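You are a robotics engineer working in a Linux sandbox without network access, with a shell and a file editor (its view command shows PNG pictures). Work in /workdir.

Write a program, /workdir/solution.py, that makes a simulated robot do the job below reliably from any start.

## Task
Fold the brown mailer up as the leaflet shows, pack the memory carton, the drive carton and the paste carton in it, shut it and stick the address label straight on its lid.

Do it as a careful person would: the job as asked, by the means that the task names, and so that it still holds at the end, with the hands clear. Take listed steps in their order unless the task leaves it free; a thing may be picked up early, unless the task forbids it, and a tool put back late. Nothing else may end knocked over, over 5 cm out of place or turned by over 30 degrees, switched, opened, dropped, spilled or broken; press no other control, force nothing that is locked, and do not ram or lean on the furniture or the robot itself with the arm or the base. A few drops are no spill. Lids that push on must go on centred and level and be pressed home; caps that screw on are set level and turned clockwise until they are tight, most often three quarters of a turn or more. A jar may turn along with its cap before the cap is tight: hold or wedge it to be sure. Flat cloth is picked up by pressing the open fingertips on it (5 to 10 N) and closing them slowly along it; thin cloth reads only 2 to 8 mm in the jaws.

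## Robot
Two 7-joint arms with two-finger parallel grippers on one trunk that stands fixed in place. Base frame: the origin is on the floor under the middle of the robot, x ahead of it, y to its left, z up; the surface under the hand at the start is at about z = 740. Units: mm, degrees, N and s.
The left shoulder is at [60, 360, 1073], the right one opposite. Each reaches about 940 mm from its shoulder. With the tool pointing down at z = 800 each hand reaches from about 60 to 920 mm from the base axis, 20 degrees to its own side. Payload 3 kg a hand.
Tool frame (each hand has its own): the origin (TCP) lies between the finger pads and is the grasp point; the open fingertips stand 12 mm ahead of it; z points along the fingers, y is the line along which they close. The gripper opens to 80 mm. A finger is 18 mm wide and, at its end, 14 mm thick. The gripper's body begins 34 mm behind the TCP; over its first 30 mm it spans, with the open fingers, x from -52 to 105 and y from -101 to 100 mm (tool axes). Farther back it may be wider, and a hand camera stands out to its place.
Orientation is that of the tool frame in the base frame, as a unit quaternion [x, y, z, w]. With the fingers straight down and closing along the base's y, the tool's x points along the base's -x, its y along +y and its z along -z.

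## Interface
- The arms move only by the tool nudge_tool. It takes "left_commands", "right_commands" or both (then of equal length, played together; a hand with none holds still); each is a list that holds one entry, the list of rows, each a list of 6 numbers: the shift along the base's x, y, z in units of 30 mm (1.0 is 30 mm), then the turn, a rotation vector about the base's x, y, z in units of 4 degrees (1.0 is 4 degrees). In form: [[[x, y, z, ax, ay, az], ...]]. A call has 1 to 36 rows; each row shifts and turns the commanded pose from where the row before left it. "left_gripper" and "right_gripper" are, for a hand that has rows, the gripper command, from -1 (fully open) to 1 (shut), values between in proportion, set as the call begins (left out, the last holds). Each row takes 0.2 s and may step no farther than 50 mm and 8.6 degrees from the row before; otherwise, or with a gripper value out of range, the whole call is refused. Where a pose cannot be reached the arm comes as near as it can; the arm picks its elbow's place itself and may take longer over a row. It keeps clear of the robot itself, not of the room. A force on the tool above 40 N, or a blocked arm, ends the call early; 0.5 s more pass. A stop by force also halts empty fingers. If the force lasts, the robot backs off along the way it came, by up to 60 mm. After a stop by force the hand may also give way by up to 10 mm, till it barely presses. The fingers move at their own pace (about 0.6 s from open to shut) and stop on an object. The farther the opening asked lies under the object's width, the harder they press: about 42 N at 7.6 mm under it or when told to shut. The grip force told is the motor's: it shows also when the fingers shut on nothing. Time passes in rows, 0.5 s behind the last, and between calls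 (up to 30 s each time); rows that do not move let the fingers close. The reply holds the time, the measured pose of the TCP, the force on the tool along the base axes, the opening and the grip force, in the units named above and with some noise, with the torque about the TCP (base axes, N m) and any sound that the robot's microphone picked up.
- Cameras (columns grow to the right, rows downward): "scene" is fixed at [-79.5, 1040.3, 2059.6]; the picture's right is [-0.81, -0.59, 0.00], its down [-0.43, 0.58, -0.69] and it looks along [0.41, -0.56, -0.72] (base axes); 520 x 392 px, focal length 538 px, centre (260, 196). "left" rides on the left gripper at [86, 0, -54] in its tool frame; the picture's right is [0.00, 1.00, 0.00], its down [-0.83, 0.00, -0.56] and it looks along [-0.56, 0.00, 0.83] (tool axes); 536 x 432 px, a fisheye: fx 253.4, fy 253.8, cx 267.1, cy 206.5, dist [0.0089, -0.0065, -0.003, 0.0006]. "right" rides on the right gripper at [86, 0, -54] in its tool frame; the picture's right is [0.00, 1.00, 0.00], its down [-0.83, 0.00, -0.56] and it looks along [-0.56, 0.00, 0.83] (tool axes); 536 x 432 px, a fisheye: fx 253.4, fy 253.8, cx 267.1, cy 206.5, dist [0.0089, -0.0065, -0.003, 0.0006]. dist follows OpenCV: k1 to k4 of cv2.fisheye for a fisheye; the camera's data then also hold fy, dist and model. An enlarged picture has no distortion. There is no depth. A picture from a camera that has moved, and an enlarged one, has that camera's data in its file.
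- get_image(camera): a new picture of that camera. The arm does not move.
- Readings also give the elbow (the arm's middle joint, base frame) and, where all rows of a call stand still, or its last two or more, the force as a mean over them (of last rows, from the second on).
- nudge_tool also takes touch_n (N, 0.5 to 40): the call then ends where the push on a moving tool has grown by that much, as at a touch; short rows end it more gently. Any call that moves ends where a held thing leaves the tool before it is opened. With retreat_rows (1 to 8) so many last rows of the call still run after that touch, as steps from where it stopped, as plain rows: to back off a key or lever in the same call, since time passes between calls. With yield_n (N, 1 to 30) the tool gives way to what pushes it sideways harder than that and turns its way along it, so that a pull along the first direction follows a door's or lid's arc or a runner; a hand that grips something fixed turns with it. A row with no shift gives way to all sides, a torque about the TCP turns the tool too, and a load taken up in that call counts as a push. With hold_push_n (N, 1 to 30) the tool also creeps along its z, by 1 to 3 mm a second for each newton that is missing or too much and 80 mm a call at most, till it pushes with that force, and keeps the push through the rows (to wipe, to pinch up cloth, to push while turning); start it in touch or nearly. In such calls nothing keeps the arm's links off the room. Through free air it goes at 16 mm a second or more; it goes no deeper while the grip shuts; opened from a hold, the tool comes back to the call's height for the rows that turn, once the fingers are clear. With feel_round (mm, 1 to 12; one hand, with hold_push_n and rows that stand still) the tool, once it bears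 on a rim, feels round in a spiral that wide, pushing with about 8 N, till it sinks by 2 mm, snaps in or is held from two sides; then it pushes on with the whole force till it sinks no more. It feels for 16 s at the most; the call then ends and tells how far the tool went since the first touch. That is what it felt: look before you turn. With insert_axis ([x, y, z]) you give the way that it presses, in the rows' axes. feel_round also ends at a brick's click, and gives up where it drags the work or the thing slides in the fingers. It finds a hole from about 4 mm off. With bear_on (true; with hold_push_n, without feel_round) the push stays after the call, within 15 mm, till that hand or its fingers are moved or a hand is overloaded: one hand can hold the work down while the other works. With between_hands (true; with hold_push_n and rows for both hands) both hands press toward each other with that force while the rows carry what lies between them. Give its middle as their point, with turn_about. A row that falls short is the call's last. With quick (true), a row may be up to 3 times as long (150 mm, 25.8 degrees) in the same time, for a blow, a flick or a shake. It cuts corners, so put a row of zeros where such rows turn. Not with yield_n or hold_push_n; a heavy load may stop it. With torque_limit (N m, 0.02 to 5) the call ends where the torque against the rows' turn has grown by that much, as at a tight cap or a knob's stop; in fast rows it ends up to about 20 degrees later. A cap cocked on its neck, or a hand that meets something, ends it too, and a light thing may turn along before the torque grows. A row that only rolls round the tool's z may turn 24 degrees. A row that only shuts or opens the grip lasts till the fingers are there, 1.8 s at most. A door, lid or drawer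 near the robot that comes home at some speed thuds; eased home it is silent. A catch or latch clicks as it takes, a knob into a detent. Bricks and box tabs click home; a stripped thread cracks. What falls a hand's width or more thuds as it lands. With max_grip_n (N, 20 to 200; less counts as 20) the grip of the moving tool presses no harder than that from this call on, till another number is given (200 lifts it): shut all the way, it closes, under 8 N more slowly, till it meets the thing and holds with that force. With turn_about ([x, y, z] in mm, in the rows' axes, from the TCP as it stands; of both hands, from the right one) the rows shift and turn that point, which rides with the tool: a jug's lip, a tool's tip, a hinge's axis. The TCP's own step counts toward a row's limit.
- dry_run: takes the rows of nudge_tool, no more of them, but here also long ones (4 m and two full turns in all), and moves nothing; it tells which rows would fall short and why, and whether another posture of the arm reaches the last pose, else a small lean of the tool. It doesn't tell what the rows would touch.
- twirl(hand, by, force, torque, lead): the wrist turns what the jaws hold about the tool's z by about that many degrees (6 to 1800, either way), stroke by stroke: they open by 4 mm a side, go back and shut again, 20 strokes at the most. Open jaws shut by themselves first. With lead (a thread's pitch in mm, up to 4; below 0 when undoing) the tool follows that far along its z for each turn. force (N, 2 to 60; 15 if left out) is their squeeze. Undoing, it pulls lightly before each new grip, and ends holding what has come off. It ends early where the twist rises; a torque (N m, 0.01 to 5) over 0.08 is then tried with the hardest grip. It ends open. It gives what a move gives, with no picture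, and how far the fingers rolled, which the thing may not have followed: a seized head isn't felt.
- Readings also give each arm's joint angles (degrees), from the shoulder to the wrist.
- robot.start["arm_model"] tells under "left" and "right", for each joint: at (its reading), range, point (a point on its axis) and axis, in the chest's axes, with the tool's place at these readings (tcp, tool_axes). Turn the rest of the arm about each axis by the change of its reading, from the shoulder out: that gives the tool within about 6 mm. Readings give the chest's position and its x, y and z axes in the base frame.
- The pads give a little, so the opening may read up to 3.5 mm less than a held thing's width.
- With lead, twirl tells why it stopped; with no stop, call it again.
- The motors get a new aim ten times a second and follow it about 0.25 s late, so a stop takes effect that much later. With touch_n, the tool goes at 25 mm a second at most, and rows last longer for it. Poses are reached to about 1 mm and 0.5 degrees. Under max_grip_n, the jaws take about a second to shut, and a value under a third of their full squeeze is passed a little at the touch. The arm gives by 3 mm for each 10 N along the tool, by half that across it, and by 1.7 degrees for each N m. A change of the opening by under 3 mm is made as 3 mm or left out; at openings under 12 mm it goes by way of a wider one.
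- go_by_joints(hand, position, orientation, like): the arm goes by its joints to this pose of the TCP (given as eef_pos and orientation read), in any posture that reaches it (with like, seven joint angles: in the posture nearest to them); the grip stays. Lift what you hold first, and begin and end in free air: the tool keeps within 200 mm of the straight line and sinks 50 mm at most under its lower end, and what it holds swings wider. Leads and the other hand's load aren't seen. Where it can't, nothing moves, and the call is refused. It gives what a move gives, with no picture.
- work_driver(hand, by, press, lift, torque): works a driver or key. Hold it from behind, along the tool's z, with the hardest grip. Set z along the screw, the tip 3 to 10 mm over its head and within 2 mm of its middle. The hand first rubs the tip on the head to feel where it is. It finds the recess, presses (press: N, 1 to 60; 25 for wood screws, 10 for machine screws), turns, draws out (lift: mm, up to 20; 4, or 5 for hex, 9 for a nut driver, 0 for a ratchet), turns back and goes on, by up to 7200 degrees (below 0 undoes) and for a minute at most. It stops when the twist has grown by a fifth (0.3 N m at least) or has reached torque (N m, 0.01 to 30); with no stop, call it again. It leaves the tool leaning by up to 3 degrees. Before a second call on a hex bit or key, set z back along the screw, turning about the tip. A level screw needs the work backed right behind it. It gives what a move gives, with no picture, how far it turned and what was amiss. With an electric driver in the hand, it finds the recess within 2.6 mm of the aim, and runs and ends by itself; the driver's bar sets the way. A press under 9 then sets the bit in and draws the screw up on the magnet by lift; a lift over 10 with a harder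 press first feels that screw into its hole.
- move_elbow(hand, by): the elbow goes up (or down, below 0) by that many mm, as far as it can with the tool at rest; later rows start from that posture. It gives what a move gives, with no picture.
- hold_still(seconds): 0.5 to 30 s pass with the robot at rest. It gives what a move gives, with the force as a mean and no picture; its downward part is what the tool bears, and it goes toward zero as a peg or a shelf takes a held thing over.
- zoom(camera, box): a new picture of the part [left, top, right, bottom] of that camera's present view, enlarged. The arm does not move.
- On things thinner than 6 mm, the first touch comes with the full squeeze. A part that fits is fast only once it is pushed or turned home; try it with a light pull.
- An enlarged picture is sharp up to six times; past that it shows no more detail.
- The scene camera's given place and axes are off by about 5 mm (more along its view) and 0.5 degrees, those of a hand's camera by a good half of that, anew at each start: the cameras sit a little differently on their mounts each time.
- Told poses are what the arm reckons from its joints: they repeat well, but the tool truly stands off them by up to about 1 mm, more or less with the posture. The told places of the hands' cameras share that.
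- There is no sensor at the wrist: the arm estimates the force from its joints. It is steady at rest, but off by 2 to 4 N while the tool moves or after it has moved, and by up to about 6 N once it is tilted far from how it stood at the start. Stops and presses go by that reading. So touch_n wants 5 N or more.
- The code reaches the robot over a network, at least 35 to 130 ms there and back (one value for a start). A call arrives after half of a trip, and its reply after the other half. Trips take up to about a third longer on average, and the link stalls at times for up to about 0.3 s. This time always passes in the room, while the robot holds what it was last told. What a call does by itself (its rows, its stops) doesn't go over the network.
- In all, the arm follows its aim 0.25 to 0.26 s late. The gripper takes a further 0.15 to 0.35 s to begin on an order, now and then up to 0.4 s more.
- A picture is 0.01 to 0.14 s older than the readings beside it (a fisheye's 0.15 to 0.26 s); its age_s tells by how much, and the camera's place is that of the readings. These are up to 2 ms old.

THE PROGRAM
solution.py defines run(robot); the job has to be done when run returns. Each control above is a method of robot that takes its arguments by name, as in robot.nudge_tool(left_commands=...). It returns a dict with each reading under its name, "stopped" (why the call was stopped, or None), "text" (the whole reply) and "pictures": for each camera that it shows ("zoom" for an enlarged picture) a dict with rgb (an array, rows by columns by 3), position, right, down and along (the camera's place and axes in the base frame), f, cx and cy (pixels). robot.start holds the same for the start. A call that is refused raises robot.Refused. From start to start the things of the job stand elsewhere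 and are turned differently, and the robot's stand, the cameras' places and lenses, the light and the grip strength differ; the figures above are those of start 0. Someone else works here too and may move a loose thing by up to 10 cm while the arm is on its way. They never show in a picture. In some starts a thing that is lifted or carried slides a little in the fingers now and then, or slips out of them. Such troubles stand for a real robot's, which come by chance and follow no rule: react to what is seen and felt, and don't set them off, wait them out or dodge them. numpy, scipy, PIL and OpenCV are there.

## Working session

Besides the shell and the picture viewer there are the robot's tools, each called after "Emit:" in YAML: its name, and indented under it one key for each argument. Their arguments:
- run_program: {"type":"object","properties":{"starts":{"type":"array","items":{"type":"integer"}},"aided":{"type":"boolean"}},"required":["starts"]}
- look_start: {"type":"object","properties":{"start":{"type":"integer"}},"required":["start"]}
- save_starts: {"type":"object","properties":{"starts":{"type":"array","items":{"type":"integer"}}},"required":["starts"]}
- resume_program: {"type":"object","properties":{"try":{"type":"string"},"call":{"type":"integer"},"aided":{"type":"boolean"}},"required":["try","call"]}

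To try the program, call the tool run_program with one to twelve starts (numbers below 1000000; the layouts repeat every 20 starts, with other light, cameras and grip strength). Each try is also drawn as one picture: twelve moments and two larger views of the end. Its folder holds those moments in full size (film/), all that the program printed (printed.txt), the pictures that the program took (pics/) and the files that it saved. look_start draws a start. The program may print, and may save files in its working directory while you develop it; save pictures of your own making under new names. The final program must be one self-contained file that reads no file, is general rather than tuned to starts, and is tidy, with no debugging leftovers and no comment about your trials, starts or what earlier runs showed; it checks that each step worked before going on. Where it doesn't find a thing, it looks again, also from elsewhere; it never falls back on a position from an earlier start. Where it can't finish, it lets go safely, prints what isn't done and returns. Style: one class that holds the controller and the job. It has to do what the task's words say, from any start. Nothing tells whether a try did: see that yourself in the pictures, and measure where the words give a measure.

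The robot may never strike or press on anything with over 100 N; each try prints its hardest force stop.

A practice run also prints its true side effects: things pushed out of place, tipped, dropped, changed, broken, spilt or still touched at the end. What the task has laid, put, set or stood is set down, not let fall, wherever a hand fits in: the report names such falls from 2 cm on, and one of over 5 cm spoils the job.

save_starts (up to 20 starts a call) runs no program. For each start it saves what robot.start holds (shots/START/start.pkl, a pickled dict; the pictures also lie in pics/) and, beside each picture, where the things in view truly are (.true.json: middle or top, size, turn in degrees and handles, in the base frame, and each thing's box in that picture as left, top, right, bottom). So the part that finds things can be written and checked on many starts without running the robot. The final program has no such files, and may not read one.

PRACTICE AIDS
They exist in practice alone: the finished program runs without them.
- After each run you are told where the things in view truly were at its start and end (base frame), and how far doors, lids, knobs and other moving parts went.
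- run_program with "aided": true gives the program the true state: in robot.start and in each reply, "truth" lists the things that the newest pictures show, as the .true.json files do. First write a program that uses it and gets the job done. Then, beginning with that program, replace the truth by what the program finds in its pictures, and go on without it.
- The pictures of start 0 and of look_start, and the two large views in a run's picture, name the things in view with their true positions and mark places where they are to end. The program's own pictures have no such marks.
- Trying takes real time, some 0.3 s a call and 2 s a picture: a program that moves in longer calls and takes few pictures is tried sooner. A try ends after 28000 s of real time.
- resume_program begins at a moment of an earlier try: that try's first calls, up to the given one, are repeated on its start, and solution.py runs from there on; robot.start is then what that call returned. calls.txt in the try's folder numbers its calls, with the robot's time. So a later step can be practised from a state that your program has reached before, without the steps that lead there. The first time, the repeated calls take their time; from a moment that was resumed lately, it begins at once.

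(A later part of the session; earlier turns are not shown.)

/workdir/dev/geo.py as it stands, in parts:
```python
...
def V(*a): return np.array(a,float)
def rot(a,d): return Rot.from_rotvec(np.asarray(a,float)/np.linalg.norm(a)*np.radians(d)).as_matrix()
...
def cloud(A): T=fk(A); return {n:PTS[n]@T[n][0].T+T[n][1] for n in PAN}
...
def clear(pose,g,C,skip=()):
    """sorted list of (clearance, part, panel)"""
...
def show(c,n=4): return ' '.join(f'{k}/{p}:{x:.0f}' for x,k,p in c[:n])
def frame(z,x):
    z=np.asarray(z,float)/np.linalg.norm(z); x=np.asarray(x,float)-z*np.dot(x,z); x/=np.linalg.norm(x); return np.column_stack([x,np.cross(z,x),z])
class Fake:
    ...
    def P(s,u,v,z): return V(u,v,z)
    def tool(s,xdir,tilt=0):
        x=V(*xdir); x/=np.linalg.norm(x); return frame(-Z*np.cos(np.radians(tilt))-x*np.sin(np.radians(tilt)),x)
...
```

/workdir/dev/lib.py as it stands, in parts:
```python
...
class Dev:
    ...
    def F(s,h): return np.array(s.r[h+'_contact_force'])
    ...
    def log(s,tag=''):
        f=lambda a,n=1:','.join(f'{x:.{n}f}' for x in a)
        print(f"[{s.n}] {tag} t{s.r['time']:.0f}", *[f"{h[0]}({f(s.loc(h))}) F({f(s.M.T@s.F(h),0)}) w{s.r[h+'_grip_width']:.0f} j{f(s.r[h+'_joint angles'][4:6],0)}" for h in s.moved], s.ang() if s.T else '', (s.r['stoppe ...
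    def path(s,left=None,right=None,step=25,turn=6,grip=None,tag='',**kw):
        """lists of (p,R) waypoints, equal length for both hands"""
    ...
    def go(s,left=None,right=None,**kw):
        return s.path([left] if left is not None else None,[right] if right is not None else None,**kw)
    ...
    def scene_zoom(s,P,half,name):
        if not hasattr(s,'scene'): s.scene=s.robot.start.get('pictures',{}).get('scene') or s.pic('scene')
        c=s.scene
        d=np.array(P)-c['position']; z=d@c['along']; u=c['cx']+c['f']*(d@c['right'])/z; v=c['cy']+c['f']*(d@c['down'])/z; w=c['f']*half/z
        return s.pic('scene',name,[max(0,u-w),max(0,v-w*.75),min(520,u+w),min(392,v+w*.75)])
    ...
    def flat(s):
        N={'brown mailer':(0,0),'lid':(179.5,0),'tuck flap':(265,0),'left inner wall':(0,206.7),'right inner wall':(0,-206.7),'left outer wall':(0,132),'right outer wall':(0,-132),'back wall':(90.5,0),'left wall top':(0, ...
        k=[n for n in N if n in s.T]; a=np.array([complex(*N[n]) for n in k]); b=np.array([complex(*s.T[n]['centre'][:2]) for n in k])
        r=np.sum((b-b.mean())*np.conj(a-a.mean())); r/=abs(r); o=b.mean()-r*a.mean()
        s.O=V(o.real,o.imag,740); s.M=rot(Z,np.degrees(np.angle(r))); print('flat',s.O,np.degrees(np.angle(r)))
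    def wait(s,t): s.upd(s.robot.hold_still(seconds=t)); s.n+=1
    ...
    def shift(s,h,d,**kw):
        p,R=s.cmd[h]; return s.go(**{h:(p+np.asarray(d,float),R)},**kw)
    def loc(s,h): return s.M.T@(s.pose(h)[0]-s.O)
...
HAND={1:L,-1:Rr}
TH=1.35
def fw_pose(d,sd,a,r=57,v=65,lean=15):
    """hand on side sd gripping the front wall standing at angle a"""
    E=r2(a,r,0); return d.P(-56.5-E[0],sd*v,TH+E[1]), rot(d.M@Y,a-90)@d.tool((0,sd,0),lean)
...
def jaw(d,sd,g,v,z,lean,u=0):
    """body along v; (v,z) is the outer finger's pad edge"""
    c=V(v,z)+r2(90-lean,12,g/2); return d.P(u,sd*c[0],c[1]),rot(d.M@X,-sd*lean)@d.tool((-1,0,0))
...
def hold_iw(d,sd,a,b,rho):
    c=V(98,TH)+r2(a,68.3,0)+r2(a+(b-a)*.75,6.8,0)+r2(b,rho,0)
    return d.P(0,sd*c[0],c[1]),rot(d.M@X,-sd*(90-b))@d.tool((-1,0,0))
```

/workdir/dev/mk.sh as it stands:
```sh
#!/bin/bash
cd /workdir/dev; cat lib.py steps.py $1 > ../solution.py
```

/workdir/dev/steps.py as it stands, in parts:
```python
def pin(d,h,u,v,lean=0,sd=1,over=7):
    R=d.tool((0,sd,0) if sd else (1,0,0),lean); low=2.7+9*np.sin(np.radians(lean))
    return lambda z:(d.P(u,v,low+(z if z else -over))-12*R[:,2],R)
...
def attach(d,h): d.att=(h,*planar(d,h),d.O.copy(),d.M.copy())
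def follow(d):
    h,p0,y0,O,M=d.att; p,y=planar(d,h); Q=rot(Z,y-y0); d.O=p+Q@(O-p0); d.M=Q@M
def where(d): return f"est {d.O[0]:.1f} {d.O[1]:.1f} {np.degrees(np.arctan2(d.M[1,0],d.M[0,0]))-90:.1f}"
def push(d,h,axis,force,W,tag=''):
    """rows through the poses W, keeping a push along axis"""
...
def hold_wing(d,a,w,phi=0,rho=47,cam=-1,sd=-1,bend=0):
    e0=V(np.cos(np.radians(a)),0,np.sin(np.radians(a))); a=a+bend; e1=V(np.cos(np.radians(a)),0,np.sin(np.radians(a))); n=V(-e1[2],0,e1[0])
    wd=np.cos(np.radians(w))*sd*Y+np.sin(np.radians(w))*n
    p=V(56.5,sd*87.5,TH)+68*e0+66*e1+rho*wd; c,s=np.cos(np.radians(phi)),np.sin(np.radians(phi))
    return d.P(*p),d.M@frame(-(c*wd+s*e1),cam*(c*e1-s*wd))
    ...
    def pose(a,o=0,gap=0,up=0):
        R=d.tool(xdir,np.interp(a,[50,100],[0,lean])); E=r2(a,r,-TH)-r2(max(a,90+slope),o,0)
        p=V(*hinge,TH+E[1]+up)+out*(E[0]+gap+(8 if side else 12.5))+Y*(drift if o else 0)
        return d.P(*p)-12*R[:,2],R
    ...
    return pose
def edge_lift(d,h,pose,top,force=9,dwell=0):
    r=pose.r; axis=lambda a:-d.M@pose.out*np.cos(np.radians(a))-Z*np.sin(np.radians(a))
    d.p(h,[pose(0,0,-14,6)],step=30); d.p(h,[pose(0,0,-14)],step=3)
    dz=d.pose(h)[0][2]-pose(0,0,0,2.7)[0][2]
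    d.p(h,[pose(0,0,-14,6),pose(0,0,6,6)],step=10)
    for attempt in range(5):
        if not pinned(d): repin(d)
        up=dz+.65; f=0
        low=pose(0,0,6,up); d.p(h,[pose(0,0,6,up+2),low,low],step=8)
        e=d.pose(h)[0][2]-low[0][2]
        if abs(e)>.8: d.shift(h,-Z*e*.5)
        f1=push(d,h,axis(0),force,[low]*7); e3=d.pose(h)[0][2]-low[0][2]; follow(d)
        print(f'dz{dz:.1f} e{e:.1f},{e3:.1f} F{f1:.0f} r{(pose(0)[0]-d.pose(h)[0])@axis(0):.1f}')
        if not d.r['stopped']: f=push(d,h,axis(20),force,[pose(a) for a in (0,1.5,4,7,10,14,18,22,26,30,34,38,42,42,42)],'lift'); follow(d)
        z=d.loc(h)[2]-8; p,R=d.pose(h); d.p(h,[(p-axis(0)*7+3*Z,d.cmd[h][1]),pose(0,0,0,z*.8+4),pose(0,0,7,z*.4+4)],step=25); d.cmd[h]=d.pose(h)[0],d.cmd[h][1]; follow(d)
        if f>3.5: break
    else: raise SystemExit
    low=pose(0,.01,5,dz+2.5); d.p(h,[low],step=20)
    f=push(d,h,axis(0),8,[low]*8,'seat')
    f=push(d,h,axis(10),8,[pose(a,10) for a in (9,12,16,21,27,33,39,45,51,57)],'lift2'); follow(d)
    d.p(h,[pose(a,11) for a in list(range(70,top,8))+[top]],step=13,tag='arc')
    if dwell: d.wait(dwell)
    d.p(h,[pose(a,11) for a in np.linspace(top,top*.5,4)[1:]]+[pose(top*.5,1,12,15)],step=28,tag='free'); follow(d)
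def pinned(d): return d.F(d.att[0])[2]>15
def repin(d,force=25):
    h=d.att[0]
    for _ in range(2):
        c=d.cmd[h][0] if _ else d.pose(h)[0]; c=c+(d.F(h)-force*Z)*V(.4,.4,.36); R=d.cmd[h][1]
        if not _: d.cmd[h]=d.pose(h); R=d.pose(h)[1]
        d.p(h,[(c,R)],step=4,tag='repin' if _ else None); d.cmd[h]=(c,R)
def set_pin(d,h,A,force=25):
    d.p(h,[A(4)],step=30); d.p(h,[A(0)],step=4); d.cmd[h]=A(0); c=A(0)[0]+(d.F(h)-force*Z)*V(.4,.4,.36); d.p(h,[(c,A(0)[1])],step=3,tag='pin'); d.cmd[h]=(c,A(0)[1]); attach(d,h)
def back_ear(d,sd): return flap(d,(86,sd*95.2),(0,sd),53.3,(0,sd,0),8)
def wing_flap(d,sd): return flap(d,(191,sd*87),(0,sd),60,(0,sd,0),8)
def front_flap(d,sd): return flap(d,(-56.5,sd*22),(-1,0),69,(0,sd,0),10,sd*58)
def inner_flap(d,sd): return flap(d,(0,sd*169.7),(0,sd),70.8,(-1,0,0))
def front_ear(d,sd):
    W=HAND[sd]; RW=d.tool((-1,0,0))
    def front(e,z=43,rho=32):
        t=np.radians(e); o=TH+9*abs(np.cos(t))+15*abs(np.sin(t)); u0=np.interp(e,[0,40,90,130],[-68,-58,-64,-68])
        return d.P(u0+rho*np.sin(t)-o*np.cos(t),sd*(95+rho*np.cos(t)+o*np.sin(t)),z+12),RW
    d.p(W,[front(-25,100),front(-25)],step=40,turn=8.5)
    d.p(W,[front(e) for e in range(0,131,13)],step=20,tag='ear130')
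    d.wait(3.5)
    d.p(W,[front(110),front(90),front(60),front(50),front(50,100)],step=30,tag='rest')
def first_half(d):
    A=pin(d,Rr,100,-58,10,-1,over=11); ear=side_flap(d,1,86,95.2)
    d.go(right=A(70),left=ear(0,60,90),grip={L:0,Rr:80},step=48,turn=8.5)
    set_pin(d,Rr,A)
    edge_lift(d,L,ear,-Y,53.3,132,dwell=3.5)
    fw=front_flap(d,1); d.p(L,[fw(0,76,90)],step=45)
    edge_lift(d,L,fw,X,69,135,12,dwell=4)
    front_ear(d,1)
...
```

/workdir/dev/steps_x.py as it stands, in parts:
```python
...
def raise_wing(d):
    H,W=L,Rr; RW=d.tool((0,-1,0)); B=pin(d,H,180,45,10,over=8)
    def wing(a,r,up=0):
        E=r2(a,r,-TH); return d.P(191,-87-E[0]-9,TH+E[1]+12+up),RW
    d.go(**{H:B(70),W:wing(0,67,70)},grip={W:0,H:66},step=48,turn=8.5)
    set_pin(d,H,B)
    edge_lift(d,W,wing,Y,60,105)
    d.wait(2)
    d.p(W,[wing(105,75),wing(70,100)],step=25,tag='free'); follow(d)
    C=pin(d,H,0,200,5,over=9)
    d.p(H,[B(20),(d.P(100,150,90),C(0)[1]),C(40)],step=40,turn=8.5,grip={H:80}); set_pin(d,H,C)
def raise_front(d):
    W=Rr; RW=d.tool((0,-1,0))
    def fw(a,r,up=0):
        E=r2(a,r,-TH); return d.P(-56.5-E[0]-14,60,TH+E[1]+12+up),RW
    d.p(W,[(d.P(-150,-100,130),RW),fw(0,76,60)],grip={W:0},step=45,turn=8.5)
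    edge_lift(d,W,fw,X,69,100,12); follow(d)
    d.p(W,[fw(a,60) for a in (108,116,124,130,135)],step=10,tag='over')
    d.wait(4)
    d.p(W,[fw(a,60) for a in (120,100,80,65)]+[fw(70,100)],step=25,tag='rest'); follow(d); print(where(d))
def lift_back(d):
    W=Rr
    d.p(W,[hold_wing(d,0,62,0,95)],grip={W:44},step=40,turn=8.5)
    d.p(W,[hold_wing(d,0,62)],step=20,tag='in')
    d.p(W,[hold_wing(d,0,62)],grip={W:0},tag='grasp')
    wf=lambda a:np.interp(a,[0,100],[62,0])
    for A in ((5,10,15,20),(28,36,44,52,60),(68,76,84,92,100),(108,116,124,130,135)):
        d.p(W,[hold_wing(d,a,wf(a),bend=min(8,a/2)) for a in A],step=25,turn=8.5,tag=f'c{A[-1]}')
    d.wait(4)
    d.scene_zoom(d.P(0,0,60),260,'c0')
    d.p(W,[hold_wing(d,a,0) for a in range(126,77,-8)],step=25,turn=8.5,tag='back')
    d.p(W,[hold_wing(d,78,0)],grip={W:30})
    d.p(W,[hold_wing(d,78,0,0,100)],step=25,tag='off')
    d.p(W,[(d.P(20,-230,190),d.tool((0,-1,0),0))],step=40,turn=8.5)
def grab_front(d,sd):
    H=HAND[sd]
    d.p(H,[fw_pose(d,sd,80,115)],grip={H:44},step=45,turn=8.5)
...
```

Emit:
run_program:
  starts: [11]
  aided: true

```text
start 11: the program ran to its end; ended at 22 s after 13 calls; force stops 3, the hardest at 40 N; side effects: none; picture: runs/051_start11/film.png
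truly, at the start (base frame, mm): brown mailer middle [428.0, 93.0, 741.0], turned -80.0 degrees; memory carton middle [384.0, -212.0, 748.0], turned 17.0 degrees; brown mailer inside top [431.0, 93.0, 743.0], turned -80.0 degrees; drive carton middle [577.0, -258.0, 748.0], turned 14.0 degrees; paste carton middle [723.0, -181.0, 748.0], turned 47.0 degrees; address label middle [685.0, 341.0, 815.0], turned -119.0 degrees; brown mailer left back ear middle [493.0, 227.0, 741.0], turned to 0.0 degrees (shut 90.0, open 0.0); brown mailer back wall middle [517.0, 109.0, 741.0], turned to -0.0 degrees (shut 90.0, open 0.0); brown mailer left outer wall middle [404.0, 223.0, 741.0], turned to -0.0 degrees (shut 90.0, open 0.0); brown mailer left lid wing middle [584.0, 235.0, 741.0], turned to 0.0 degrees (shut 90.0, open 0.0); brown mailer lid middle [604.0, 125.0, 741.0], turned to -0.0 degrees (shut 90.0, open 0.0); brown mailer left wall top middle [397.0, 260.0, 741.0], turned to 0.0 degrees (shut 90.0, open 0.0); brown mailer left inner wall middle [390.0, 296.0, 741.0], turned to 0.0 degrees (shut 90.0, open 0.0); brown mailer left front ear middle [318.0, 194.0, 741.0], turned to -0.0 degrees (shut 90.0, open 0.0); brown mailer front wall middle [339.0, 76.0, 741.0], turned to 0.0 degrees (shut 90.0, open 0.0); brown mailer right back ear middle [537.0, -9.0, 741.0], turned to 0.0 degrees (shut 90.0, open 0.0)
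truly, at the end (base frame, mm): brown mailer middle [423.0, 94.0, 742.0], turned -82.0 degrees; memory carton middle [384.0, -212.0, 748.0], turned 17.0 degrees; brown mailer inside top [427.0, 94.0, 743.0], turned -82.0 degrees; drive carton middle [577.0, -258.0, 748.0], turned 14.0 degrees; paste carton middle [723.0, -181.0, 748.0], turned 47.0 degrees; address label middle [685.0, 341.0, 815.0], turned -119.0 degrees; brown mailer left outer wall middle [404.0, 225.0, 741.0], turned to -0.0 degrees (shut 90.0, open 0.0); brown mailer right outer wall middle [442.0, -37.0, 741.0], turned to -0.0 degrees (shut 90.0, open 0.0); brown mailer left wall top middle [399.0, 262.0, 742.0], turned to 0.6 degrees (shut 90.0, open 0.0); brown mailer right wall top middle [448.0, -74.0, 742.0], turned to 0.4 degrees (shut 90.0, open 0.0); brown mailer left inner wall middle [393.0, 298.0, 742.0], turned to -0.0 degrees (shut 90.0, open 0.0); brown mailer right inner wall middle [453.0, -111.0, 742.0], turned to -0.0 degrees (shut 90.0, open 0.0); brown mailer right front ear middle [352.0, -38.0, 742.0], turned to 0.0 degrees (shut 90.0, open 0.0); brown mailer left front ear middle [318.0, 200.0, 742.0], turned to 0.1 degrees (shut 90.0, open 0.0); brown mailer left back ear middle [494.0, 225.0, 742.0], turned to 0.0 degrees (shut 90.0, open 0.0); brown mailer right back ear middle [529.0, -12.0, 742.0], turned to 0.0 degrees (shut 90.0, open 0.0)
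truly, parts that move: brown mailer left back ear turns from 90 (shut) to 0 (open) degrees: 0 at the start, 0 to 0 on the way, 0 at the end; brown mailer back wall turns from 90 (shut) to 0 (open) degrees: -0 at the start, -0 to -0 on the way, 0 at the end; brown mailer left outer wall turns from 90 (shut) to 0 (open) degrees: -0 at the start, -0 to -0 on the way, -0 at the end; brown mailer left lid wing turns from 90 (shut) to 0 (open) degrees: 0 at the start, 0 to 0 on the way, 0 at the end; brown mailer lid turns from 90 (shut) to 0 (open) degrees: -0 at the start, -0 to -0 on the way, 0 at the end; brown mailer left wall top turns from 90 (shut) to 0 (open) degrees: 0 at the start, 0 to 0.6 on the way, 0.6 at the end; brown mailer left inner wall turns from 90 (shut) to 0 (open) degrees: 0 at the start, 0 to 0 on the way, -0 at the end; brown mailer left front ear turns from 90 (shut) to 0 (open) degrees: -0 at the start, -0 to 0.1 on the way, 0.1 at the end
flat [427.7  92.9 740. ] 10.402880576088176
[3] touch t6 r(0.7,-0.4,15.0) F(0,3,3) w80 j-23,27  | M [428, 93, 741] -80 t0  
[4] slide [40.  0.  0.] 0 t7 r(5.0,-0.9,15.0) F(-1,0,1) w80 j-23,28  | M [429, 93, 741] -80 t0 stopped in row 6 (right hand): the force on the tool passed its limit  
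[5] slide [0. 0. 0.] -10 t10 r(7.4,4.8,14.9) F(-1,-2,8) w80 j-20,28  | M [429, 95, 741] -80 t0  
[6] slide [0. 0. 0.] 10 t12 r(5.8,2.5,15.0) F(1,4,14) w80 j-22,28  | M [429, 94, 741] -80 t0  
  !! 7 right err 8.5 0.5 
flat [428.8  93.5 740. ] 10.389731360700637
[10] touch2 t17 l(0.3,135.0,15.2) F(-3,1,5) w80 j-3,2 r(-0.1,-134.5,14.8) F(-0,1,4) w80 j-24,19  | M [429, 94, 741] -80 t0  
[11] slide [0. 0. 0.] -12 t19 l(14.5,134.6,15.4) F(-2,2,2) w80 j-6,4 r(-15.3,-134.0,14.9) F(2,0,3) w80 j-23,17  | M [428, 94, 741] -84 t0 stopped in row 8 (left hand): the force on the tool passed its limit a 
[12] slide [-30.   0.   0.] 12 t21 l(-2.8,137.6,15.1) F(-2,0,0) w80 j-4,2 r(-14.8,-132.6,14.9) F(1,1,-1) w80 j-24,18  | M [423, 94, 742] -82 t0 stopped in row 7 (left hand): the force on the tool passed its limit a 
[13] up t22 l(-2.2,137.4,54.9) F(0,1,-1) w80 j-3,9 r(-15.2,-133.7,55.3) F(0,-0,-0) w80 j-20,22  | M [423, 94, 742] -82 t0
```

```bash
cd /workdir && cp dev/steps.py dev/steps_old.py && python3 - <<'E'
s=open('dev/steps.py').read()
i=s.index('def edge_lift'); j=s.index('def pinned')
s=s[:i]+'''def edge_axis(d,pose,a): return -d.M@pose.out*np.cos(np.radians(a))-Z*np.sin(np.radians(a))
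def edge_start(d,h,pose,force=9):
    axis=lambda a:edge_axis(d,pose,a)
    d.p(h,[pose(0,0,-14,6)],step=30); d.p(h,[pose(0,0,-14)],step=3)
    dz=pose.dz=d.pose(h)[0][2]-pose(0,0,0,2.7)[0][2]
    d.p(h,[pose(0,0,-14,6),pose(0,0,6,6)],step=10)
    for attempt in range(5):
        if not pinned(d): repin(d)
        up=dz+.65; f=0
        low=pose(0,0,6,up); d.p(h,[pose(0,0,6,up+2),low,low],step=8)
        e=d.pose(h)[0][2]-low[0][2]
        if abs(e)>.8: d.shift(h,-Z*e*.5)
        f1=push(d,h,axis(0),force,[low]*7); e3=d.pose(h)[0][2]-low[0][2]; follow(d)
        print(f'dz{dz:.1f} e{e:.1f},{e3:.1f} F{f1:.0f} r{(pose(0)[0]-d.pose(h)[0])@axis(0):.1f}')
        if not d.r['stopped']: f=push(d,h,axis(20),force,[pose(a) for a in (0,1.5,4,7,10,14,18,22,26,30,34,38,42,42,42)],'lift'); follow(d)
        z=d.loc(h)[2]-8; p,R=d.pose(h); d.p(h,[(p-axis(0)*7+3*Z,d.cmd[h][1]),pose(0,0,0,z*.8+4),pose(0,0,7,z*.4+4)],step=25); d.cmd[h]=d.pose(h)[0],d.cmd[h][1]; follow(d)
        if f>3.5: break
    else: raise SystemExit
def edge_fold(d,h,pose,top,dwell=0,press=0):
    axis=lambda a:edge_axis(d,pose,a)
    low=pose(0,.01,5,pose.dz+2.5); d.p(h,[low],step=20)
    f=push(d,h,axis(0),8,[low]*8)
    f=push(d,h,axis(10),8,[pose(a,10) for a in (9,12,16,21,27,33,39,45,51,57)],'lift2'); follow(d)
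    d.p(h,[pose(a,11) for a in list(range(70,top,8))+[top]],step=13,tag=None if press else 'arc')
    if press: push(d,h,axis(top-90),press,[d.cmd[h]]*10,'press')
    if dwell: d.wait(dwell)
    d.p(h,[pose(a,11) for a in np.linspace(top,top*.5,4)[1:]]+[pose(top*.5,1,12,15)],step=28,tag='free'); follow(d)
def hop(d,h,pose,z=100,grip=None,down=25):
    p,R=d.cmd[h]; top=740+12+z; up=lambda q:V(q[0],q[1],max(q[2],top))
    if p[2]<top-1: d.p(h,[(up(p),R)],step=45)
    d.p(h,[(up(pose[0]),pose[1])],step=48,turn=8.5,grip=None if grip is None else {h:grip})
    if pose[0][2]<top-1: d.p(h,[pose],step=down)
def edge_lift(d,h,pose,top,force=9,dwell=0,z=100):
    if not pinned(d): repin(d)
    hop(d,h,pose(0,0,-14,z),z,0); edge_start(d,h,pose,force); edge_fold(d,h,pose,top,dwell)
'''+s[j:]
i=s.index('def first_half'); 
s=s[:i]+'''def away(d,h,sd): hop(d,h,(d.P(30,sd*270,160),d.tool((0,sd,0))),110)
def put_pin(d,h,A,z=100):
    d.cmd[h]=(d.pose(h)[0],d.cmd[h][1]); hop(d,h,A(z),z,80); set_pin(d,h,A)
def unpin(d,z=100):
    h=d.att[0]; follow(d); d.cmd[h]=(d.pose(h)[0],d.cmd[h][1]); d.shift(h,Z*z,step=35)
def raise_front(d,sd):
    W,H=HAND[sd],HAND[-sd]; A=pin(d,H,60,-sd*38,20,-sd,over=8); fw=front_flap(d,sd)
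    d.go(**{H:A(70),W:fw(0,0,-14,90)},grip={H:80,W:0},step=48,turn=8.5)
    set_pin(d,H,A); edge_start(d,W,fw,10)
    unpin(d,10); set_pin(d,H,pin(d,H,120,-sd*42,18,-sd,over=9))
    edge_fold(d,W,fw,134,4,18)
def grab_front(d,sd,a=87):
    H=HAND[sd]
    hop(d,H,fw_pose(d,sd,a,125),110,44)
    d.p(H,[fw_pose(d,sd,a)],step=25)
    d.p(H,[fw_pose(d,sd,a)],grip={H:0},tag='front'); attach(d,H)
def release(d,h,g=44,back=65):
    d.p(h,[d.cmd[h]]*2,grip={h:g}); d.shift(h,-d.cmd[h][1][:,2]*back,step=35)
def move_blank(d,sd,O,heading):
    H=HAND[sd]; O0,M0=d.O.copy(),d.M.copy(); turn=(heading-np.degrees(np.arctan2(M0[1,0],M0[0,0]))+180)%360-180; W=[]
    p,R=d.cmd[H]
    for t in np.linspace(0,1,8)[1:]:
        Q=rot(Z,turn*t); W.append((O0+(O-O0)*t+Q@(p-O0)+Z*(1 if t<1 else 0),Q@R))
    d.p(H,W,step=12,turn=4,tag='moved'); follow(d); print(where(d))
def lift_back(d):
    W=Rr
    unpin(d); put_pin(d,L,pin(d,L,0,200,5,over=11))
    hop(d,W,hold_wing(d,0,62,0,95),100,44)
    d.p(W,[hold_wing(d,0,62)],step=20)
    d.p(W,[hold_wing(d,0,62)],grip={W:0},tag='grasp')
    wf=lambda a:np.interp(a,[0,80],[62,0])
    d.p(W,[hold_wing(d,a,wf(a),bend=min(5,a/2)) for a in (5,10,15,20,28,36,44,52,60,68,76,84,91)],step=25,turn=8.5,tag='carry')
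    d.wait(3)
'''
open('dev/steps.py','w').write(s)
E
cat > dev/e26.py <<'E'
def run(robot):
    d=Dev(robot); d.flat()
    raise_front(d,-1)
    unpin(d); grab_front(d,-1); move_blank(d,-1,V(480,75,740),0)
    front_ear(d,1); away(d,L,1); release(d,Rr)
    put_pin(d,Rr,pin(d,Rr,100,-58,10,-1,over=10))
    edge_lift(d,L,back_ear(d,1),132,dwell=3.5)
    unpin(d); away(d,Rr,-1)
    put_pin(d,L,pin(d,L,135,58,10,1,over=10))
    hop(d,Rr,(d.P(-60,-170,120),d.tool((-1,0,0))),110,0); front_ear(d,-1)
    edge_lift(d,Rr,back_ear(d,-1),132,dwell=3.5)
    edge_lift(d,Rr,wing_flap(d,-1),105,dwell=2)
    lift_back(d)
E
python3 - <<'E'
s=open('/workdir/dev/steps.py').read()
s=s.replace("    d.p(W,[front(-25,100),front(-25)],step=40,turn=8.5)\n","    hop(d,W,front(-25),100,0,down=30)\n")
open('/workdir/dev/steps.py','w').write(s)
E
cat > /tmp/t.py <<'E'
import sys; sys.path.insert(0,'/workdir/dev')
import geo; from geo import *
exec(open('/workdir/dev/lib.py').read()); exec(open('/workdir/dev/steps.py').read())
d=Fake()
def corner(d,sd,a,bend,phi,depth,cam):
    e0=V(np.cos(np.radians(a)),0,np.sin(np.radians(a))); a=a+bend; e1=V(np.cos(np.radians(a)),0,np.sin(np.radians(a))); wd=sd*Y
    c,s=np.cos(np.radians(phi)),np.sin(np.radians(phi)); z=-(c*wd+s*e1)
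    p=V(56.5,sd*87.5,TH)+68*e0+104*e1+z*(depth-12)
    return d.P(*p),d.M@geo.frame(z,cam*(c*e1-s*wd))
for w in (0,25):
  C=cloud(dict(BW=90,L=5,FW=87,RLW=w,RBE=74,LBE=74,RFE=74,LFE=74))
  for cam in (1,-1):
    for phi in (35,45,55,65):
        print(w,cam,phi,*[f"| d{dp} "+show(clear(corner(d,-1,90,5,phi,dp,cam),60,C),1) for dp in (8,14,20)])
E
python3 /tmp/t.py; dev/mk.sh e26.py
```

```text
0 1 35 | d8 block/RLW:8 | d14 block/RLW:2 | d20 block/RLW:-2
0 1 45 | d8 body/T:11 | d14 body/T:7 | d20 body/T:3
0 1 55 | d8 body/T:2 | d14 body/T:-1 | d20 body/T:-5
0 1 65 | d8 body/T:-6 | d14 body/T:-9 | d20 body/T:-11
0 -1 35 | d8 body/RLW:14 | d14 body/RLW:9 | d20 body/RLW:5
0 -1 45 | d8 block/T:9 | d14 block/T:3 | d20 block/T:-2
0 -1 55 | d8 block/T:0 | d14 block/T:-6 | d20 block/T:-10
0 -1 65 | d8 block/T:-7 | d14 block/T:-12 | d20 block/T:-12
25 1 35 | d8 block/RLW:14 | d14 block/RLW:9 | d20 block/RLW:6
25 1 45 | d8 body/T:11 | d14 body/T:7 | d20 body/T:3
25 1 55 | d8 body/T:2 | d14 body/T:-1 | d20 body/T:-5
25 1 65 | d8 body/T:-6 | d14 body/T:-9 | d20 body/T:-11
25 -1 35 | d8 body/RLW:16 | d14 body/RLW:11 | d20 body/RLW:6
25 -1 45 | d8 block/T:9 | d14 block/T:3 | d20 block/T:-2
25 -1 55 | d8 block/T:0 | d14 block/T:-6 | d20 block/T:-10
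25 -1 65 | d8 block/T:-7 | d14 block/T:-12 | d20 block/T:-12
```

Emit:
run_program:
  starts: [11]
  aided: true

```text
start 11: the program ran to its end; ended at 192 s after 113 calls; force stops 0; side effects: parcel right dust is still touched; parcel left inner is still touched; picture: runs/052_start11/film.png
truly, at the start (base frame, mm): brown mailer middle [428.0, 93.0, 741.0], turned -80.0 degrees; memory carton middle [384.0, -212.0, 748.0], turned 17.0 degrees; brown mailer inside top [431.0, 93.0, 743.0], turned -80.0 degrees; drive carton middle [577.0, -258.0, 748.0], turned 14.0 degrees; paste carton middle [723.0, -181.0, 748.0], turned 47.0 degrees; address label middle [685.0, 341.0, 815.0], turned -119.0 degrees; brown mailer left back ear middle [493.0, 227.0, 741.0], turned to 0.0 degrees (shut 90.0, open 0.0); brown mailer back wall middle [517.0, 109.0, 741.0], turned to -0.0 degrees (shut 90.0, open 0.0); brown mailer left outer wall middle [404.0, 223.0, 741.0], turned to -0.0 degrees (shut 90.0, open 0.0); brown mailer left lid wing middle [584.0, 235.0, 741.0], turned to 0.0 degrees (shut 90.0, open 0.0); brown mailer lid middle [604.0, 125.0, 741.0], turned to -0.0 degrees (shut 90.0, open 0.0); brown mailer left wall top middle [397.0, 260.0, 741.0], turned to 0.0 degrees (shut 90.0, open 0.0); brown mailer left inner wall middle [390.0, 296.0, 741.0], turned to 0.0 degrees (shut 90.0, open 0.0); brown mailer left front ear middle [318.0, 194.0, 741.0], turned to -0.0 degrees (shut 90.0, open 0.0); brown mailer front wall middle [339.0, 76.0, 741.0], turned to 0.0 degrees (shut 90.0, open 0.0); brown mailer right back ear middle [537.0, -9.0, 741.0], turned to 0.0 degrees (shut 90.0, open 0.0)
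truly, at the end (base frame, mm): brown mailer middle [481.0, 89.0, 745.0], turned -93.0 degrees; memory carton middle [384.0, -212.0, 748.0], turned 17.0 degrees; brown mailer inside top [485.0, 88.0, 746.0], turned -93.0 degrees; drive carton middle [577.0, -258.0, 748.0], turned 14.0 degrees; paste carton middle [723.0, -181.0, 748.0], turned 47.0 degrees; address label middle [685.0, 341.0, 815.0], turned -119.0 degrees; brown mailer left inner wall middle [493.0, 295.0, 741.0], turned to 3.0 degrees (shut 90.0, open 0.0); brown mailer left wall top middle [491.0, 258.0, 742.0], turned to 2.0 degrees (shut 90.0, open 0.0); brown mailer right lid wing middle [530.0, -29.0, 865.0], turned to -3.3 degrees (shut 90.0, open 0.0); brown mailer left outer wall middle [489.0, 221.0, 745.0], turned to -6.3 degrees (shut 90.0, open 0.0); brown mailer left front ear middle [451.0, 189.0, 783.0], turned to 79.2 degrees (shut 90.0, open 0.0); brown mailer left back ear middle [521.0, 188.0, 781.0], turned to 73.3 degrees (shut 90.0, open 0.0); brown mailer right back ear middle [510.0, -17.0, 776.0], turned to 69.6 degrees (shut 90.0, open 0.0); brown mailer lid middle [534.0, 83.0, 868.0], turned to 8.3 degrees (shut 90.0, open 0.0); brown mailer right front ear middle [435.0, -20.0, 777.0], turned to 52.1 degrees (shut 90.0, open 0.0); brown mailer right outer wall middle [474.0, -44.0, 742.0], turned to 1.0 degrees (shut 90.0, open 0.0)
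truly, parts that move: brown mailer left back ear turns from 90 (shut) to 0 (open) degrees: 0 at the start, -0.1 to 129.9 on the way, 73.3 at the end; brown mailer back wall turns from 90 (shut) to 0 (open) degrees: -0 at the start, -0.1 to 6.6 on the way, -0.1 at the end; brown mailer left outer wall turns from 90 (shut) to 0 (open) degrees: -0 at the start, -6.3 to 1 on the way, -6.3 at the end; brown mailer left lid wing turns from 90 (shut) to 0 (open) degrees: 0 at the start, 0 to 0.5 on the way, 0.5 at the end; brown mailer lid turns from 90 (shut) to 0 (open) degrees: -0 at the start, -0 to 8.3 on the way, 8.3 at the end; brown mailer left wall top turns from 90 (shut) to 0 (open) degrees: 0 at the start, -0.6 to 2 on the way, 2 at the end; brown mailer left inner wall turns from 90 (shut) to 0 (open) degrees: 0 at the start, 0 to 3 on the way, 3 at the end; brown mailer left front ear turns from 90 (shut) to 0 (open) degrees: -0 at the start, -0.7 to 140.5 on the way, 79.2 at the end
9,-65.3,58.2) F(-1,0,2) w3 j0,4 FW=87 | M [433, 92, 742] -78 t0  
[28] moved t46 r(-29.4,-78.2,58.3) F(1,-0,2) w3 j3,4 FW=87 | M [480, 74, 742] -90 t0  
est 480.2 75.6 -90.2
[32] ear130 t54 l(-31.2,88.0,54.8) F(-0,3,-0) w0 j6,15 FW=87 LFE=140 | M [480, 74, 742] -90 t0  
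[34] rest t59 l(-46.6,129.4,111.5) F(-1,0,-2) w0 j1,22 FW=87 LFE=80 | M [480, 74, 742] -90 t0  
[42] pin t70 r(100.6,-59.8,15.8) F(1,2,21) w80 j-6,24 FW=83 | M [480, 74, 742] -90 t0  
dz0.5 e0.5,0.6 F8 r-1.7
[49] lift t81 l(86.3,139.5,50.4) F(-2,5,3) w0 j12,23 LBE=44 | M [480, 73, 742] -90 t0  
[53] lift2 t88 l(86.4,125.8,51.3) F(-1,-0,-1) w0 j12,23 LBE=65 LFE=80 | M [480, 73, 742] -90 t0  
[54] arc t90 l(85.7,77.9,46.3) F(-1,1,-0) w0 j20,21 LBE=130 LFE=80 | M [480, 73, 742] -90 t0  
[56] free t95 l(85.9,138.1,76.0) F(-1,1,-0) w0 j12,25 LBE=74 | M [480, 73, 742] -90 t0  
  !! 57 right err 12.6 0.3 
[64] pin t104 l(135.6,60.9,16.4) F(1,0,20) w80 j22,24 LBE=74 LFE=79 | M [480, 73, 742] -90 t0  
[69] ear130 t113 r(-32.1,-92.9,57.9) F(-2,-17,10) w0 j-14,23 FW=92 LBE=73 RFE=93 | M [486, 92, 741] -93 t0  
[71] rest t119 r(-47.2,-130.1,112.3) F(1,2,0) w0 j-8,27 LBE=73 RFE=52 | M [486, 92, 742] -93 t0  
dz0.1 e0.2,0.6 F7 r-7.1
[78] lift t131 r(88.0,-133.2,51.0) F(1,-6,5) w0 j-26,33 LBE=73 RBE=47 RFE=52 | M [486, 91, 742] -93 t0  
[82] lift2 t137 r(85.3,-114.2,50.2) F(-0,-1,3) w0 j-25,32 LBE=73 RBE=73 RFE=52 | M [486, 91, 742] -93 t0  
[83] arc t140 r(85.6,-78.0,45.7) F(2,-1,0) w0 j-22,28 LBE=73 RBE=124 RFE=52 | M [486, 91, 742] -93 t0  
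[85] free t145 r(85.5,-139.1,75.8) F(0,0,-1) w0 j-22,32 LBE=73 RBE=70 RFE=52 | M [486, 91, 742] -93 t0  
dz-0.2 e0.3,0.4 F9 r-2.6
[93] lift t157 r(191.9,-134.4,55.0) F(3,-9,4) w0 j-24,44 LBE=73 LFE=79 RBE=70 RLW=45 | M [486, 91, 742] -92 t0  
[97] lift2 t163 r(190.4,-116.4,54.7) F(-0,-2,-0) w0 j-23,44 LBE=73 LFE=79 RBE=70 RLW=68 | M [486, 90, 742] -92 t0  
[98] arc t165 r(191.2,-85.4,61.3) F(1,-2,1) w0 j-20,40 LBE=73 LFE=79 RBE=70 RLW=102 | M [486, 90, 742] -92 t0  
[100] free t169 r(190.3,-145.1,73.7) F(1,-0,2) w0 j-22,44 LBE=73 LFE=79 RBE=70 RLW=55 | M [486, 90, 742] -92 t0  
  !! 101 left err 13.4 0.2 
[106] pin t176 l(0.5,199.7,15.6) F(0,-1,25) w80 j28,9 LBE=73 LFE=79 RBE=70 RLW=55 | M [485, 89, 742] -92 t0  
[111] grasp t183 r(190.1,-109.1,44.2) F(1,4,4) w3 j20,26 LBE=73 LFE=79 RBE=70 RLW=60 | M [485, 89, 742] -92 t0  
[112] carry t188 r(47.8,-133.8,135.1) F(4,3,-2) w3 j25,21 LBE=73 LFE=79 LIW=3 LOW=-6 LWT=2 L=8 RBE=70 RFE=52 RLW=-3 | M [482, 89, 745] -93 t1
```

```bash
cd /workdir && head -14 runs/052_start11/printed.txt | cut -c1-200; grep -n "" runs/052_start11/calls.txt | sed -n '20,45p' | cut -c1-90
```

```text
flat [427.7  92.9 740. ] 10.402880576088176
[4] pin t6 l(60.4,42.5,17.4) F(-1,-2,24) w80 j64,4  | M [428, 93, 741] -80 t0  
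dz0.2 e0.5,0.5 F9 r-0.9
[10] lift t16 r(-117.6,-23.3,58.4) F(-8,-5,3) w0 j-19,21 FW=42 | M [430, 93, 741] -79 t0  
  !! 12 left err 10.0 0.1 
[15] pin t21 l(120.5,45.1,16.8) F(-4,0,25) w80 j49,11 FW=16 | M [428, 93, 742] -79 t0  
[18] lift2 t27 r(-110.9,-80.1,62.7) F(-5,-1,2) w0 j-18,17 BW=7 FW=44 | M [430, 93, 748] -78 t7  
[20] press t32 r(-24.8,-82.1,49.3) F(-10,-3,7) w0 j-12,15 BW=3 FW=141 RFE=-9 | M [433, 92, 744] -77 t3  
  !! 22 right err 2.9 0.3 
[22] free t38 r(-107.9,-80.4,92.8) F(-0,0,0) w0 j-11,18 FW=83 | M [433, 92, 742] -77 t0  
  !! 23 left err 11.6 0.3 
[27] front t44 r(-59.9,-65.3,58.2) F(-1,0,2) w3 j0,4 FW=87 | M [433, 92, 742] -78 t0  
[28] moved t46 r(-29.4,-78.2,58.3) F(1,-0,2) w3 j3,4 FW=87 | M [480, 74, 742] -90 t0  
est 480.2 75.6 -90.2
20:20 31.5 s nudge_tool
21:21 36.0 s hold_still
22:22 38.4 s nudge_tool
23:23 39.5 s nudge_tool
24:24 41.0 s nudge_tool
25:25 41.9 s nudge_tool
26:26 43.1 s nudge_tool
27:27 44.4 s nudge_tool
28:28 46.4 s nudge_tool
29:29 47.1 s nudge_tool
30:30 49.7 s nudge_tool
31:31 50.6 s nudge_tool
32:32 53.5 s nudge_tool
33:33 57.6 s hold_still
34:34 59.4 s nudge_tool
35:35 60.1 s nudge_tool
36:36 62.8 s nudge_tool
37:37 64.2 s nudge_tool
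38:38 65.3 s nudge_tool
39:39 66.7 s nudge_tool
40:40 68.0 s nudge_tool
41:41 69.4 s nudge_tool
42:42 70.3 s nudge_tool
43:43 71.7 s nudge_tool
44:44 73.0 s nudge_tool
45:45 74.0 s nudge_tool
```

View /workdir/runs/052_start11/film.png

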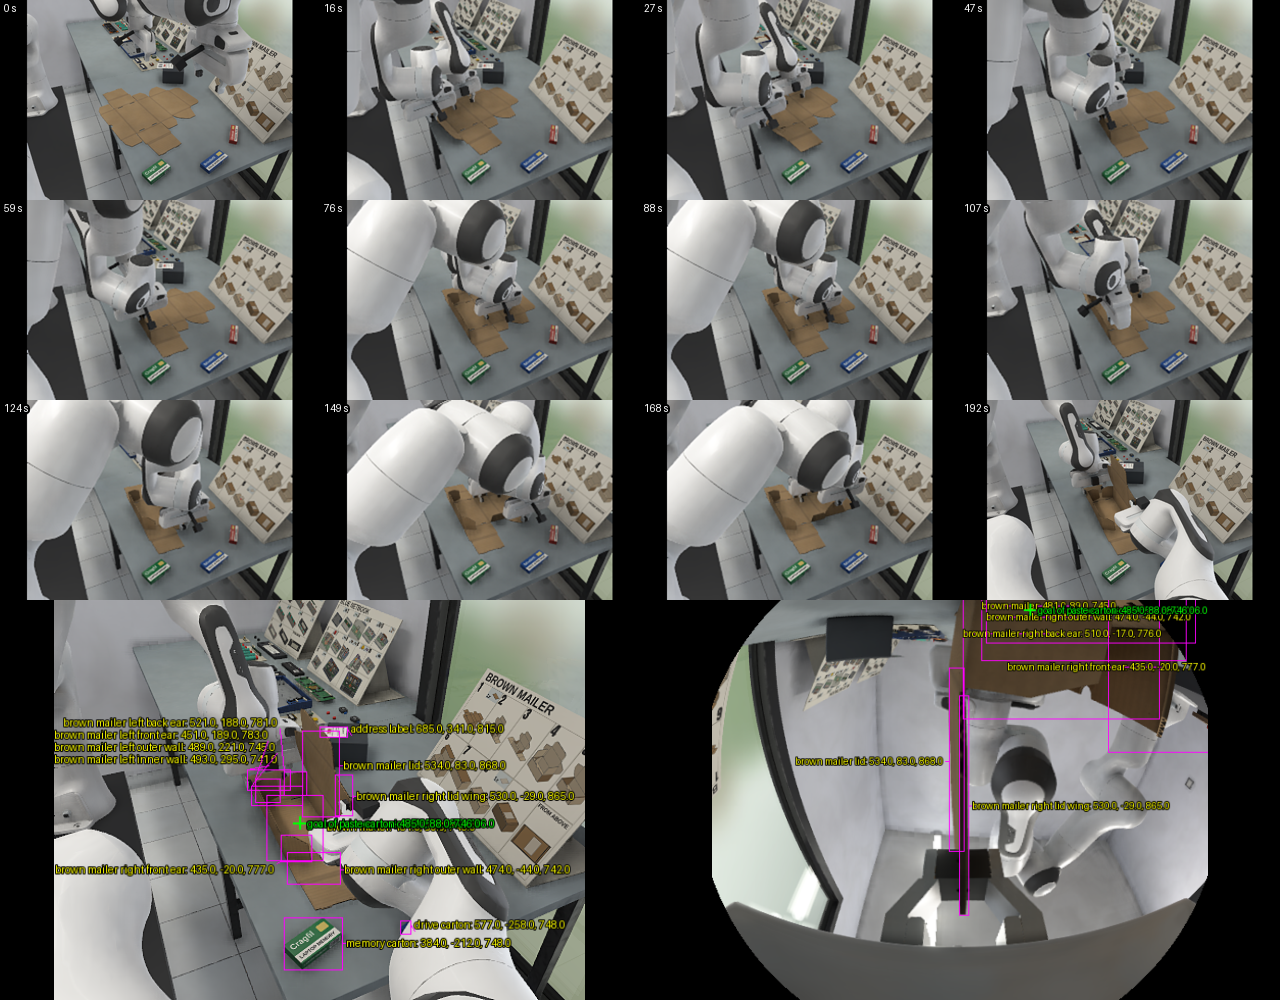

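```bash
cd /workdir && python3 - <<'E'
s=open('dev/steps.py').read()
s=s.replace("if press: push(d,h,axis(top-90),press,[d.cmd[h]]*10,'press')","if press: push(d,h,axis(60),press,[d.cmd[h]]*16,'press')")
s=s.replace("edge_fold(d,W,fw,134,4,18)","edge_fold(d,W,fw,134,3,26)")
s=s.replace("def pinned(d): return d.F(d.att[0])[2]>15","def pinned(d): return d.r[d.att[0]+'_grip_width']<20 or d.F(d.att[0])[2]>15")
s=s.replace("d.cmd[h]=(d.pose(h)[0],d.cmd[h][1]); d.shift(h,Z*z,step=35)","d.shift(h,Z*(z+d.pose(h)[0][2]-d.cmd[h][0][2]),step=35)")
s=s.replace("    d.wait(3)\n","""    d.wait(2)
    d.p(W,[d.cmd[W]]*2,grip={W:14})
    d.p(W,[hold_wing(d,89,0,15,56,bend=8),hold_lid(d,-1,88,10,36,-12),hold_lid(d,-1,88,10,36,17)],step=15,turn=6)
    d.p(W,[d.cmd[W]]*2,grip={W:0},tag='corner')
    push(d,W,-Z,6,[d.cmd[W]]*6,'seated')
    unpin(d,40); attach(d,W); d.log('unpinned')
def hold_lid(d,sd,a,bend,phi,depth):
    e0=V(np.cos(np.radians(a)),0,np.sin(np.radians(a))); a=a+bend; e1=V(np.cos(np.radians(a)),0,np.sin(np.radians(a))); wd=sd*Y
    c,s=np.cos(np.radians(phi)),np.sin(np.radians(phi)); z=-(c*wd+s*e1)
    return d.P(*(V(56.5,sd*87.5,TH)+68*e0+104*e1+z*(depth-12))),d.M@frame(z,s*wd-c*e1)
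def roll(d,sd):
    W=HAND[sd]; tip=rot(Y,-8); J=lambda g,v,z,lean:fwd(jaw(d,sd,g,v,z,lean,-6)); G=lambda a,b,rho=52:fwd(hold_iw(d,sd,a,b,rho))
    fwd=lambda q:(q[0],q[1]@rot(Y,-8))
    iw=inner_flap(d,sd); hop(d,W,iw(0,0,-14,30),30,0); edge_start(d,W,iw,9); edge_fold(d,W,iw,108,1)
    d.p(W,[J(45,230,90,22)],grip={W:45},step=30); d.p(W,[J(45,205,24,22),G(2,68)],step=15,tag='insert')
    d.p(W,[G(2,68)]*2,grip={W:20}); d.p(W,[G(2,68)]*2,grip={W:0},tag='grasp')
    d.p(W,[G(a,b) for a,b in ((12,74),(24,80),(35,86),(50,95),(60,99),(70,103),(80,107),(91,110))],step=12,tag='carry')
    d.wait(3.5)
    d.p(W,[G(75,100),G(60,88),G(52,82)],step=15)
    d.p(W,[G(52,82)]*3,grip={W:58})
    d.p(W,[G(52,82,100)],step=25,tag='rest')
    d.p(W,[J(58,240,120,35),J(58,215,50,45)],step=30)
    d.p(W,[J(58,150,38,45)],step=12,tag='s1')
    d.p(W,[J(58,124,44,42),J(58,112,49,30),J(58,104,52,20)],step=10,tag='s3')
    d.p(W,[J(40,103,48,10),J(40,101,38,3)],grip={W:40},step=8,tag='s5')
    d.p(W,[J(24,101,35,0)],grip={W:24},step=8,tag='s6')
    d.p(W,[J(10,99.6,34,0)]*4,grip={W:0},tag='pinch')
    d.p(W,[d.cmd[W]]*3,grip={W:50}); d.shift(W,V(0,0,70),tag='up')
""")
open('dev/steps.py','w').write(s)
E
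python3 - <<'E'
import sys; sys.path.insert(0,'/workdir/dev')
import geo; from geo import *
exec(open('/workdir/dev/lib.py').read()); exec(open('/workdir/dev/steps.py').read())
d=Fake(); R=d.tool((-1,0,0))@rot(Y,-8); print('z axis',R[:,2]*100, (d.tool((-1,0,0),8))[:,2]*100)
C=cloud(dict(BW=88,L=10,FW=87,RBE=74,LBE=74,RFE=74,LFE=74))
W=[hold_wing(d,91,0,bend=5),hold_wing(d,89,0,15,56,bend=8),hold_lid(d,-1,88,10,36,-12),hold_lid(d,-1,88,10,36,17)]
for a,b in zip(W,W[1:]):
    for t in (0,.33,.66,1):
        R=Slerp([0,1],Rot.from_matrix([a[1],b[1]]))(t).as_matrix(); p=a[0]+t*(b[0]-a[0]); print(p+12*R[:,2],show(clear((p,R),30,C),2))
E
```

```text
z axis [ 13.9   0.  -99. ] [ 13.9  -0.  -99. ]
[  48.4 -122.5  135. ] f-/RLW:12 f+/RLW:15
[  48.9 -125.5  133.9] f-/RLW:13 f+/RLW:14
[  49.5 -128.6  132.8] f-/RLW:13 f+/RLW:14
[  50.  -131.9  131.8] f-/RLW:13 f+/RLW:13
[  50.  -131.9  131.8] f-/RLW:13 f+/RLW:13
[  47.8 -120.3  147.4] f-/RLW:14 f+/RLW:14
[  45.7 -108.8  163. ] f-/RLW:14 f+/RLW:14
[ 43.4 -97.2 179.3] f+/RLW:15 f-/RLW:15
[ 43.4 -97.2 179.3] f+/RLW:15 f-/RLW:15
[ 44.2 -89.5 173.7] f+/RLW:14 f+/L:14
[ 45.  -81.7 168.1] f-/L:14 f-/RLW:14
[ 45.8 -73.7 162.4] body/RLW:8 block/T:9
```

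```bash
cd /workdir && cat > dev/e26.py <<'E'
def run(robot):
    d=Dev(robot); d.flat()
    raise_front(d,-1)
    unpin(d); grab_front(d,-1,86); move_blank(d,-1,V(480,75,740),0)
    front_ear(d,1); release(d,Rr); away(d,Rr,-1)
    grab_front(d,1,86); front_ear(d,-1); release(d,L); away(d,L,1)
    put_pin(d,Rr,pin(d,Rr,100,-58,10,-1,over=10))
    edge_lift(d,L,back_ear(d,1),132,dwell=3.5)
    unpin(d); away(d,Rr,-1)
    put_pin(d,L,pin(d,L,135,58,10,1,over=10))
    edge_lift(d,Rr,back_ear(d,-1),132,dwell=3.5)
    edge_lift(d,Rr,wing_flap(d,-1),105,dwell=2)
    lift_back(d)
    roll(d,1)
    d.scene_zoom(d.P(0,0,60),200,'a'); d.log('look')
E
dev/mk.sh e26.py
```

```text
(no output)
```

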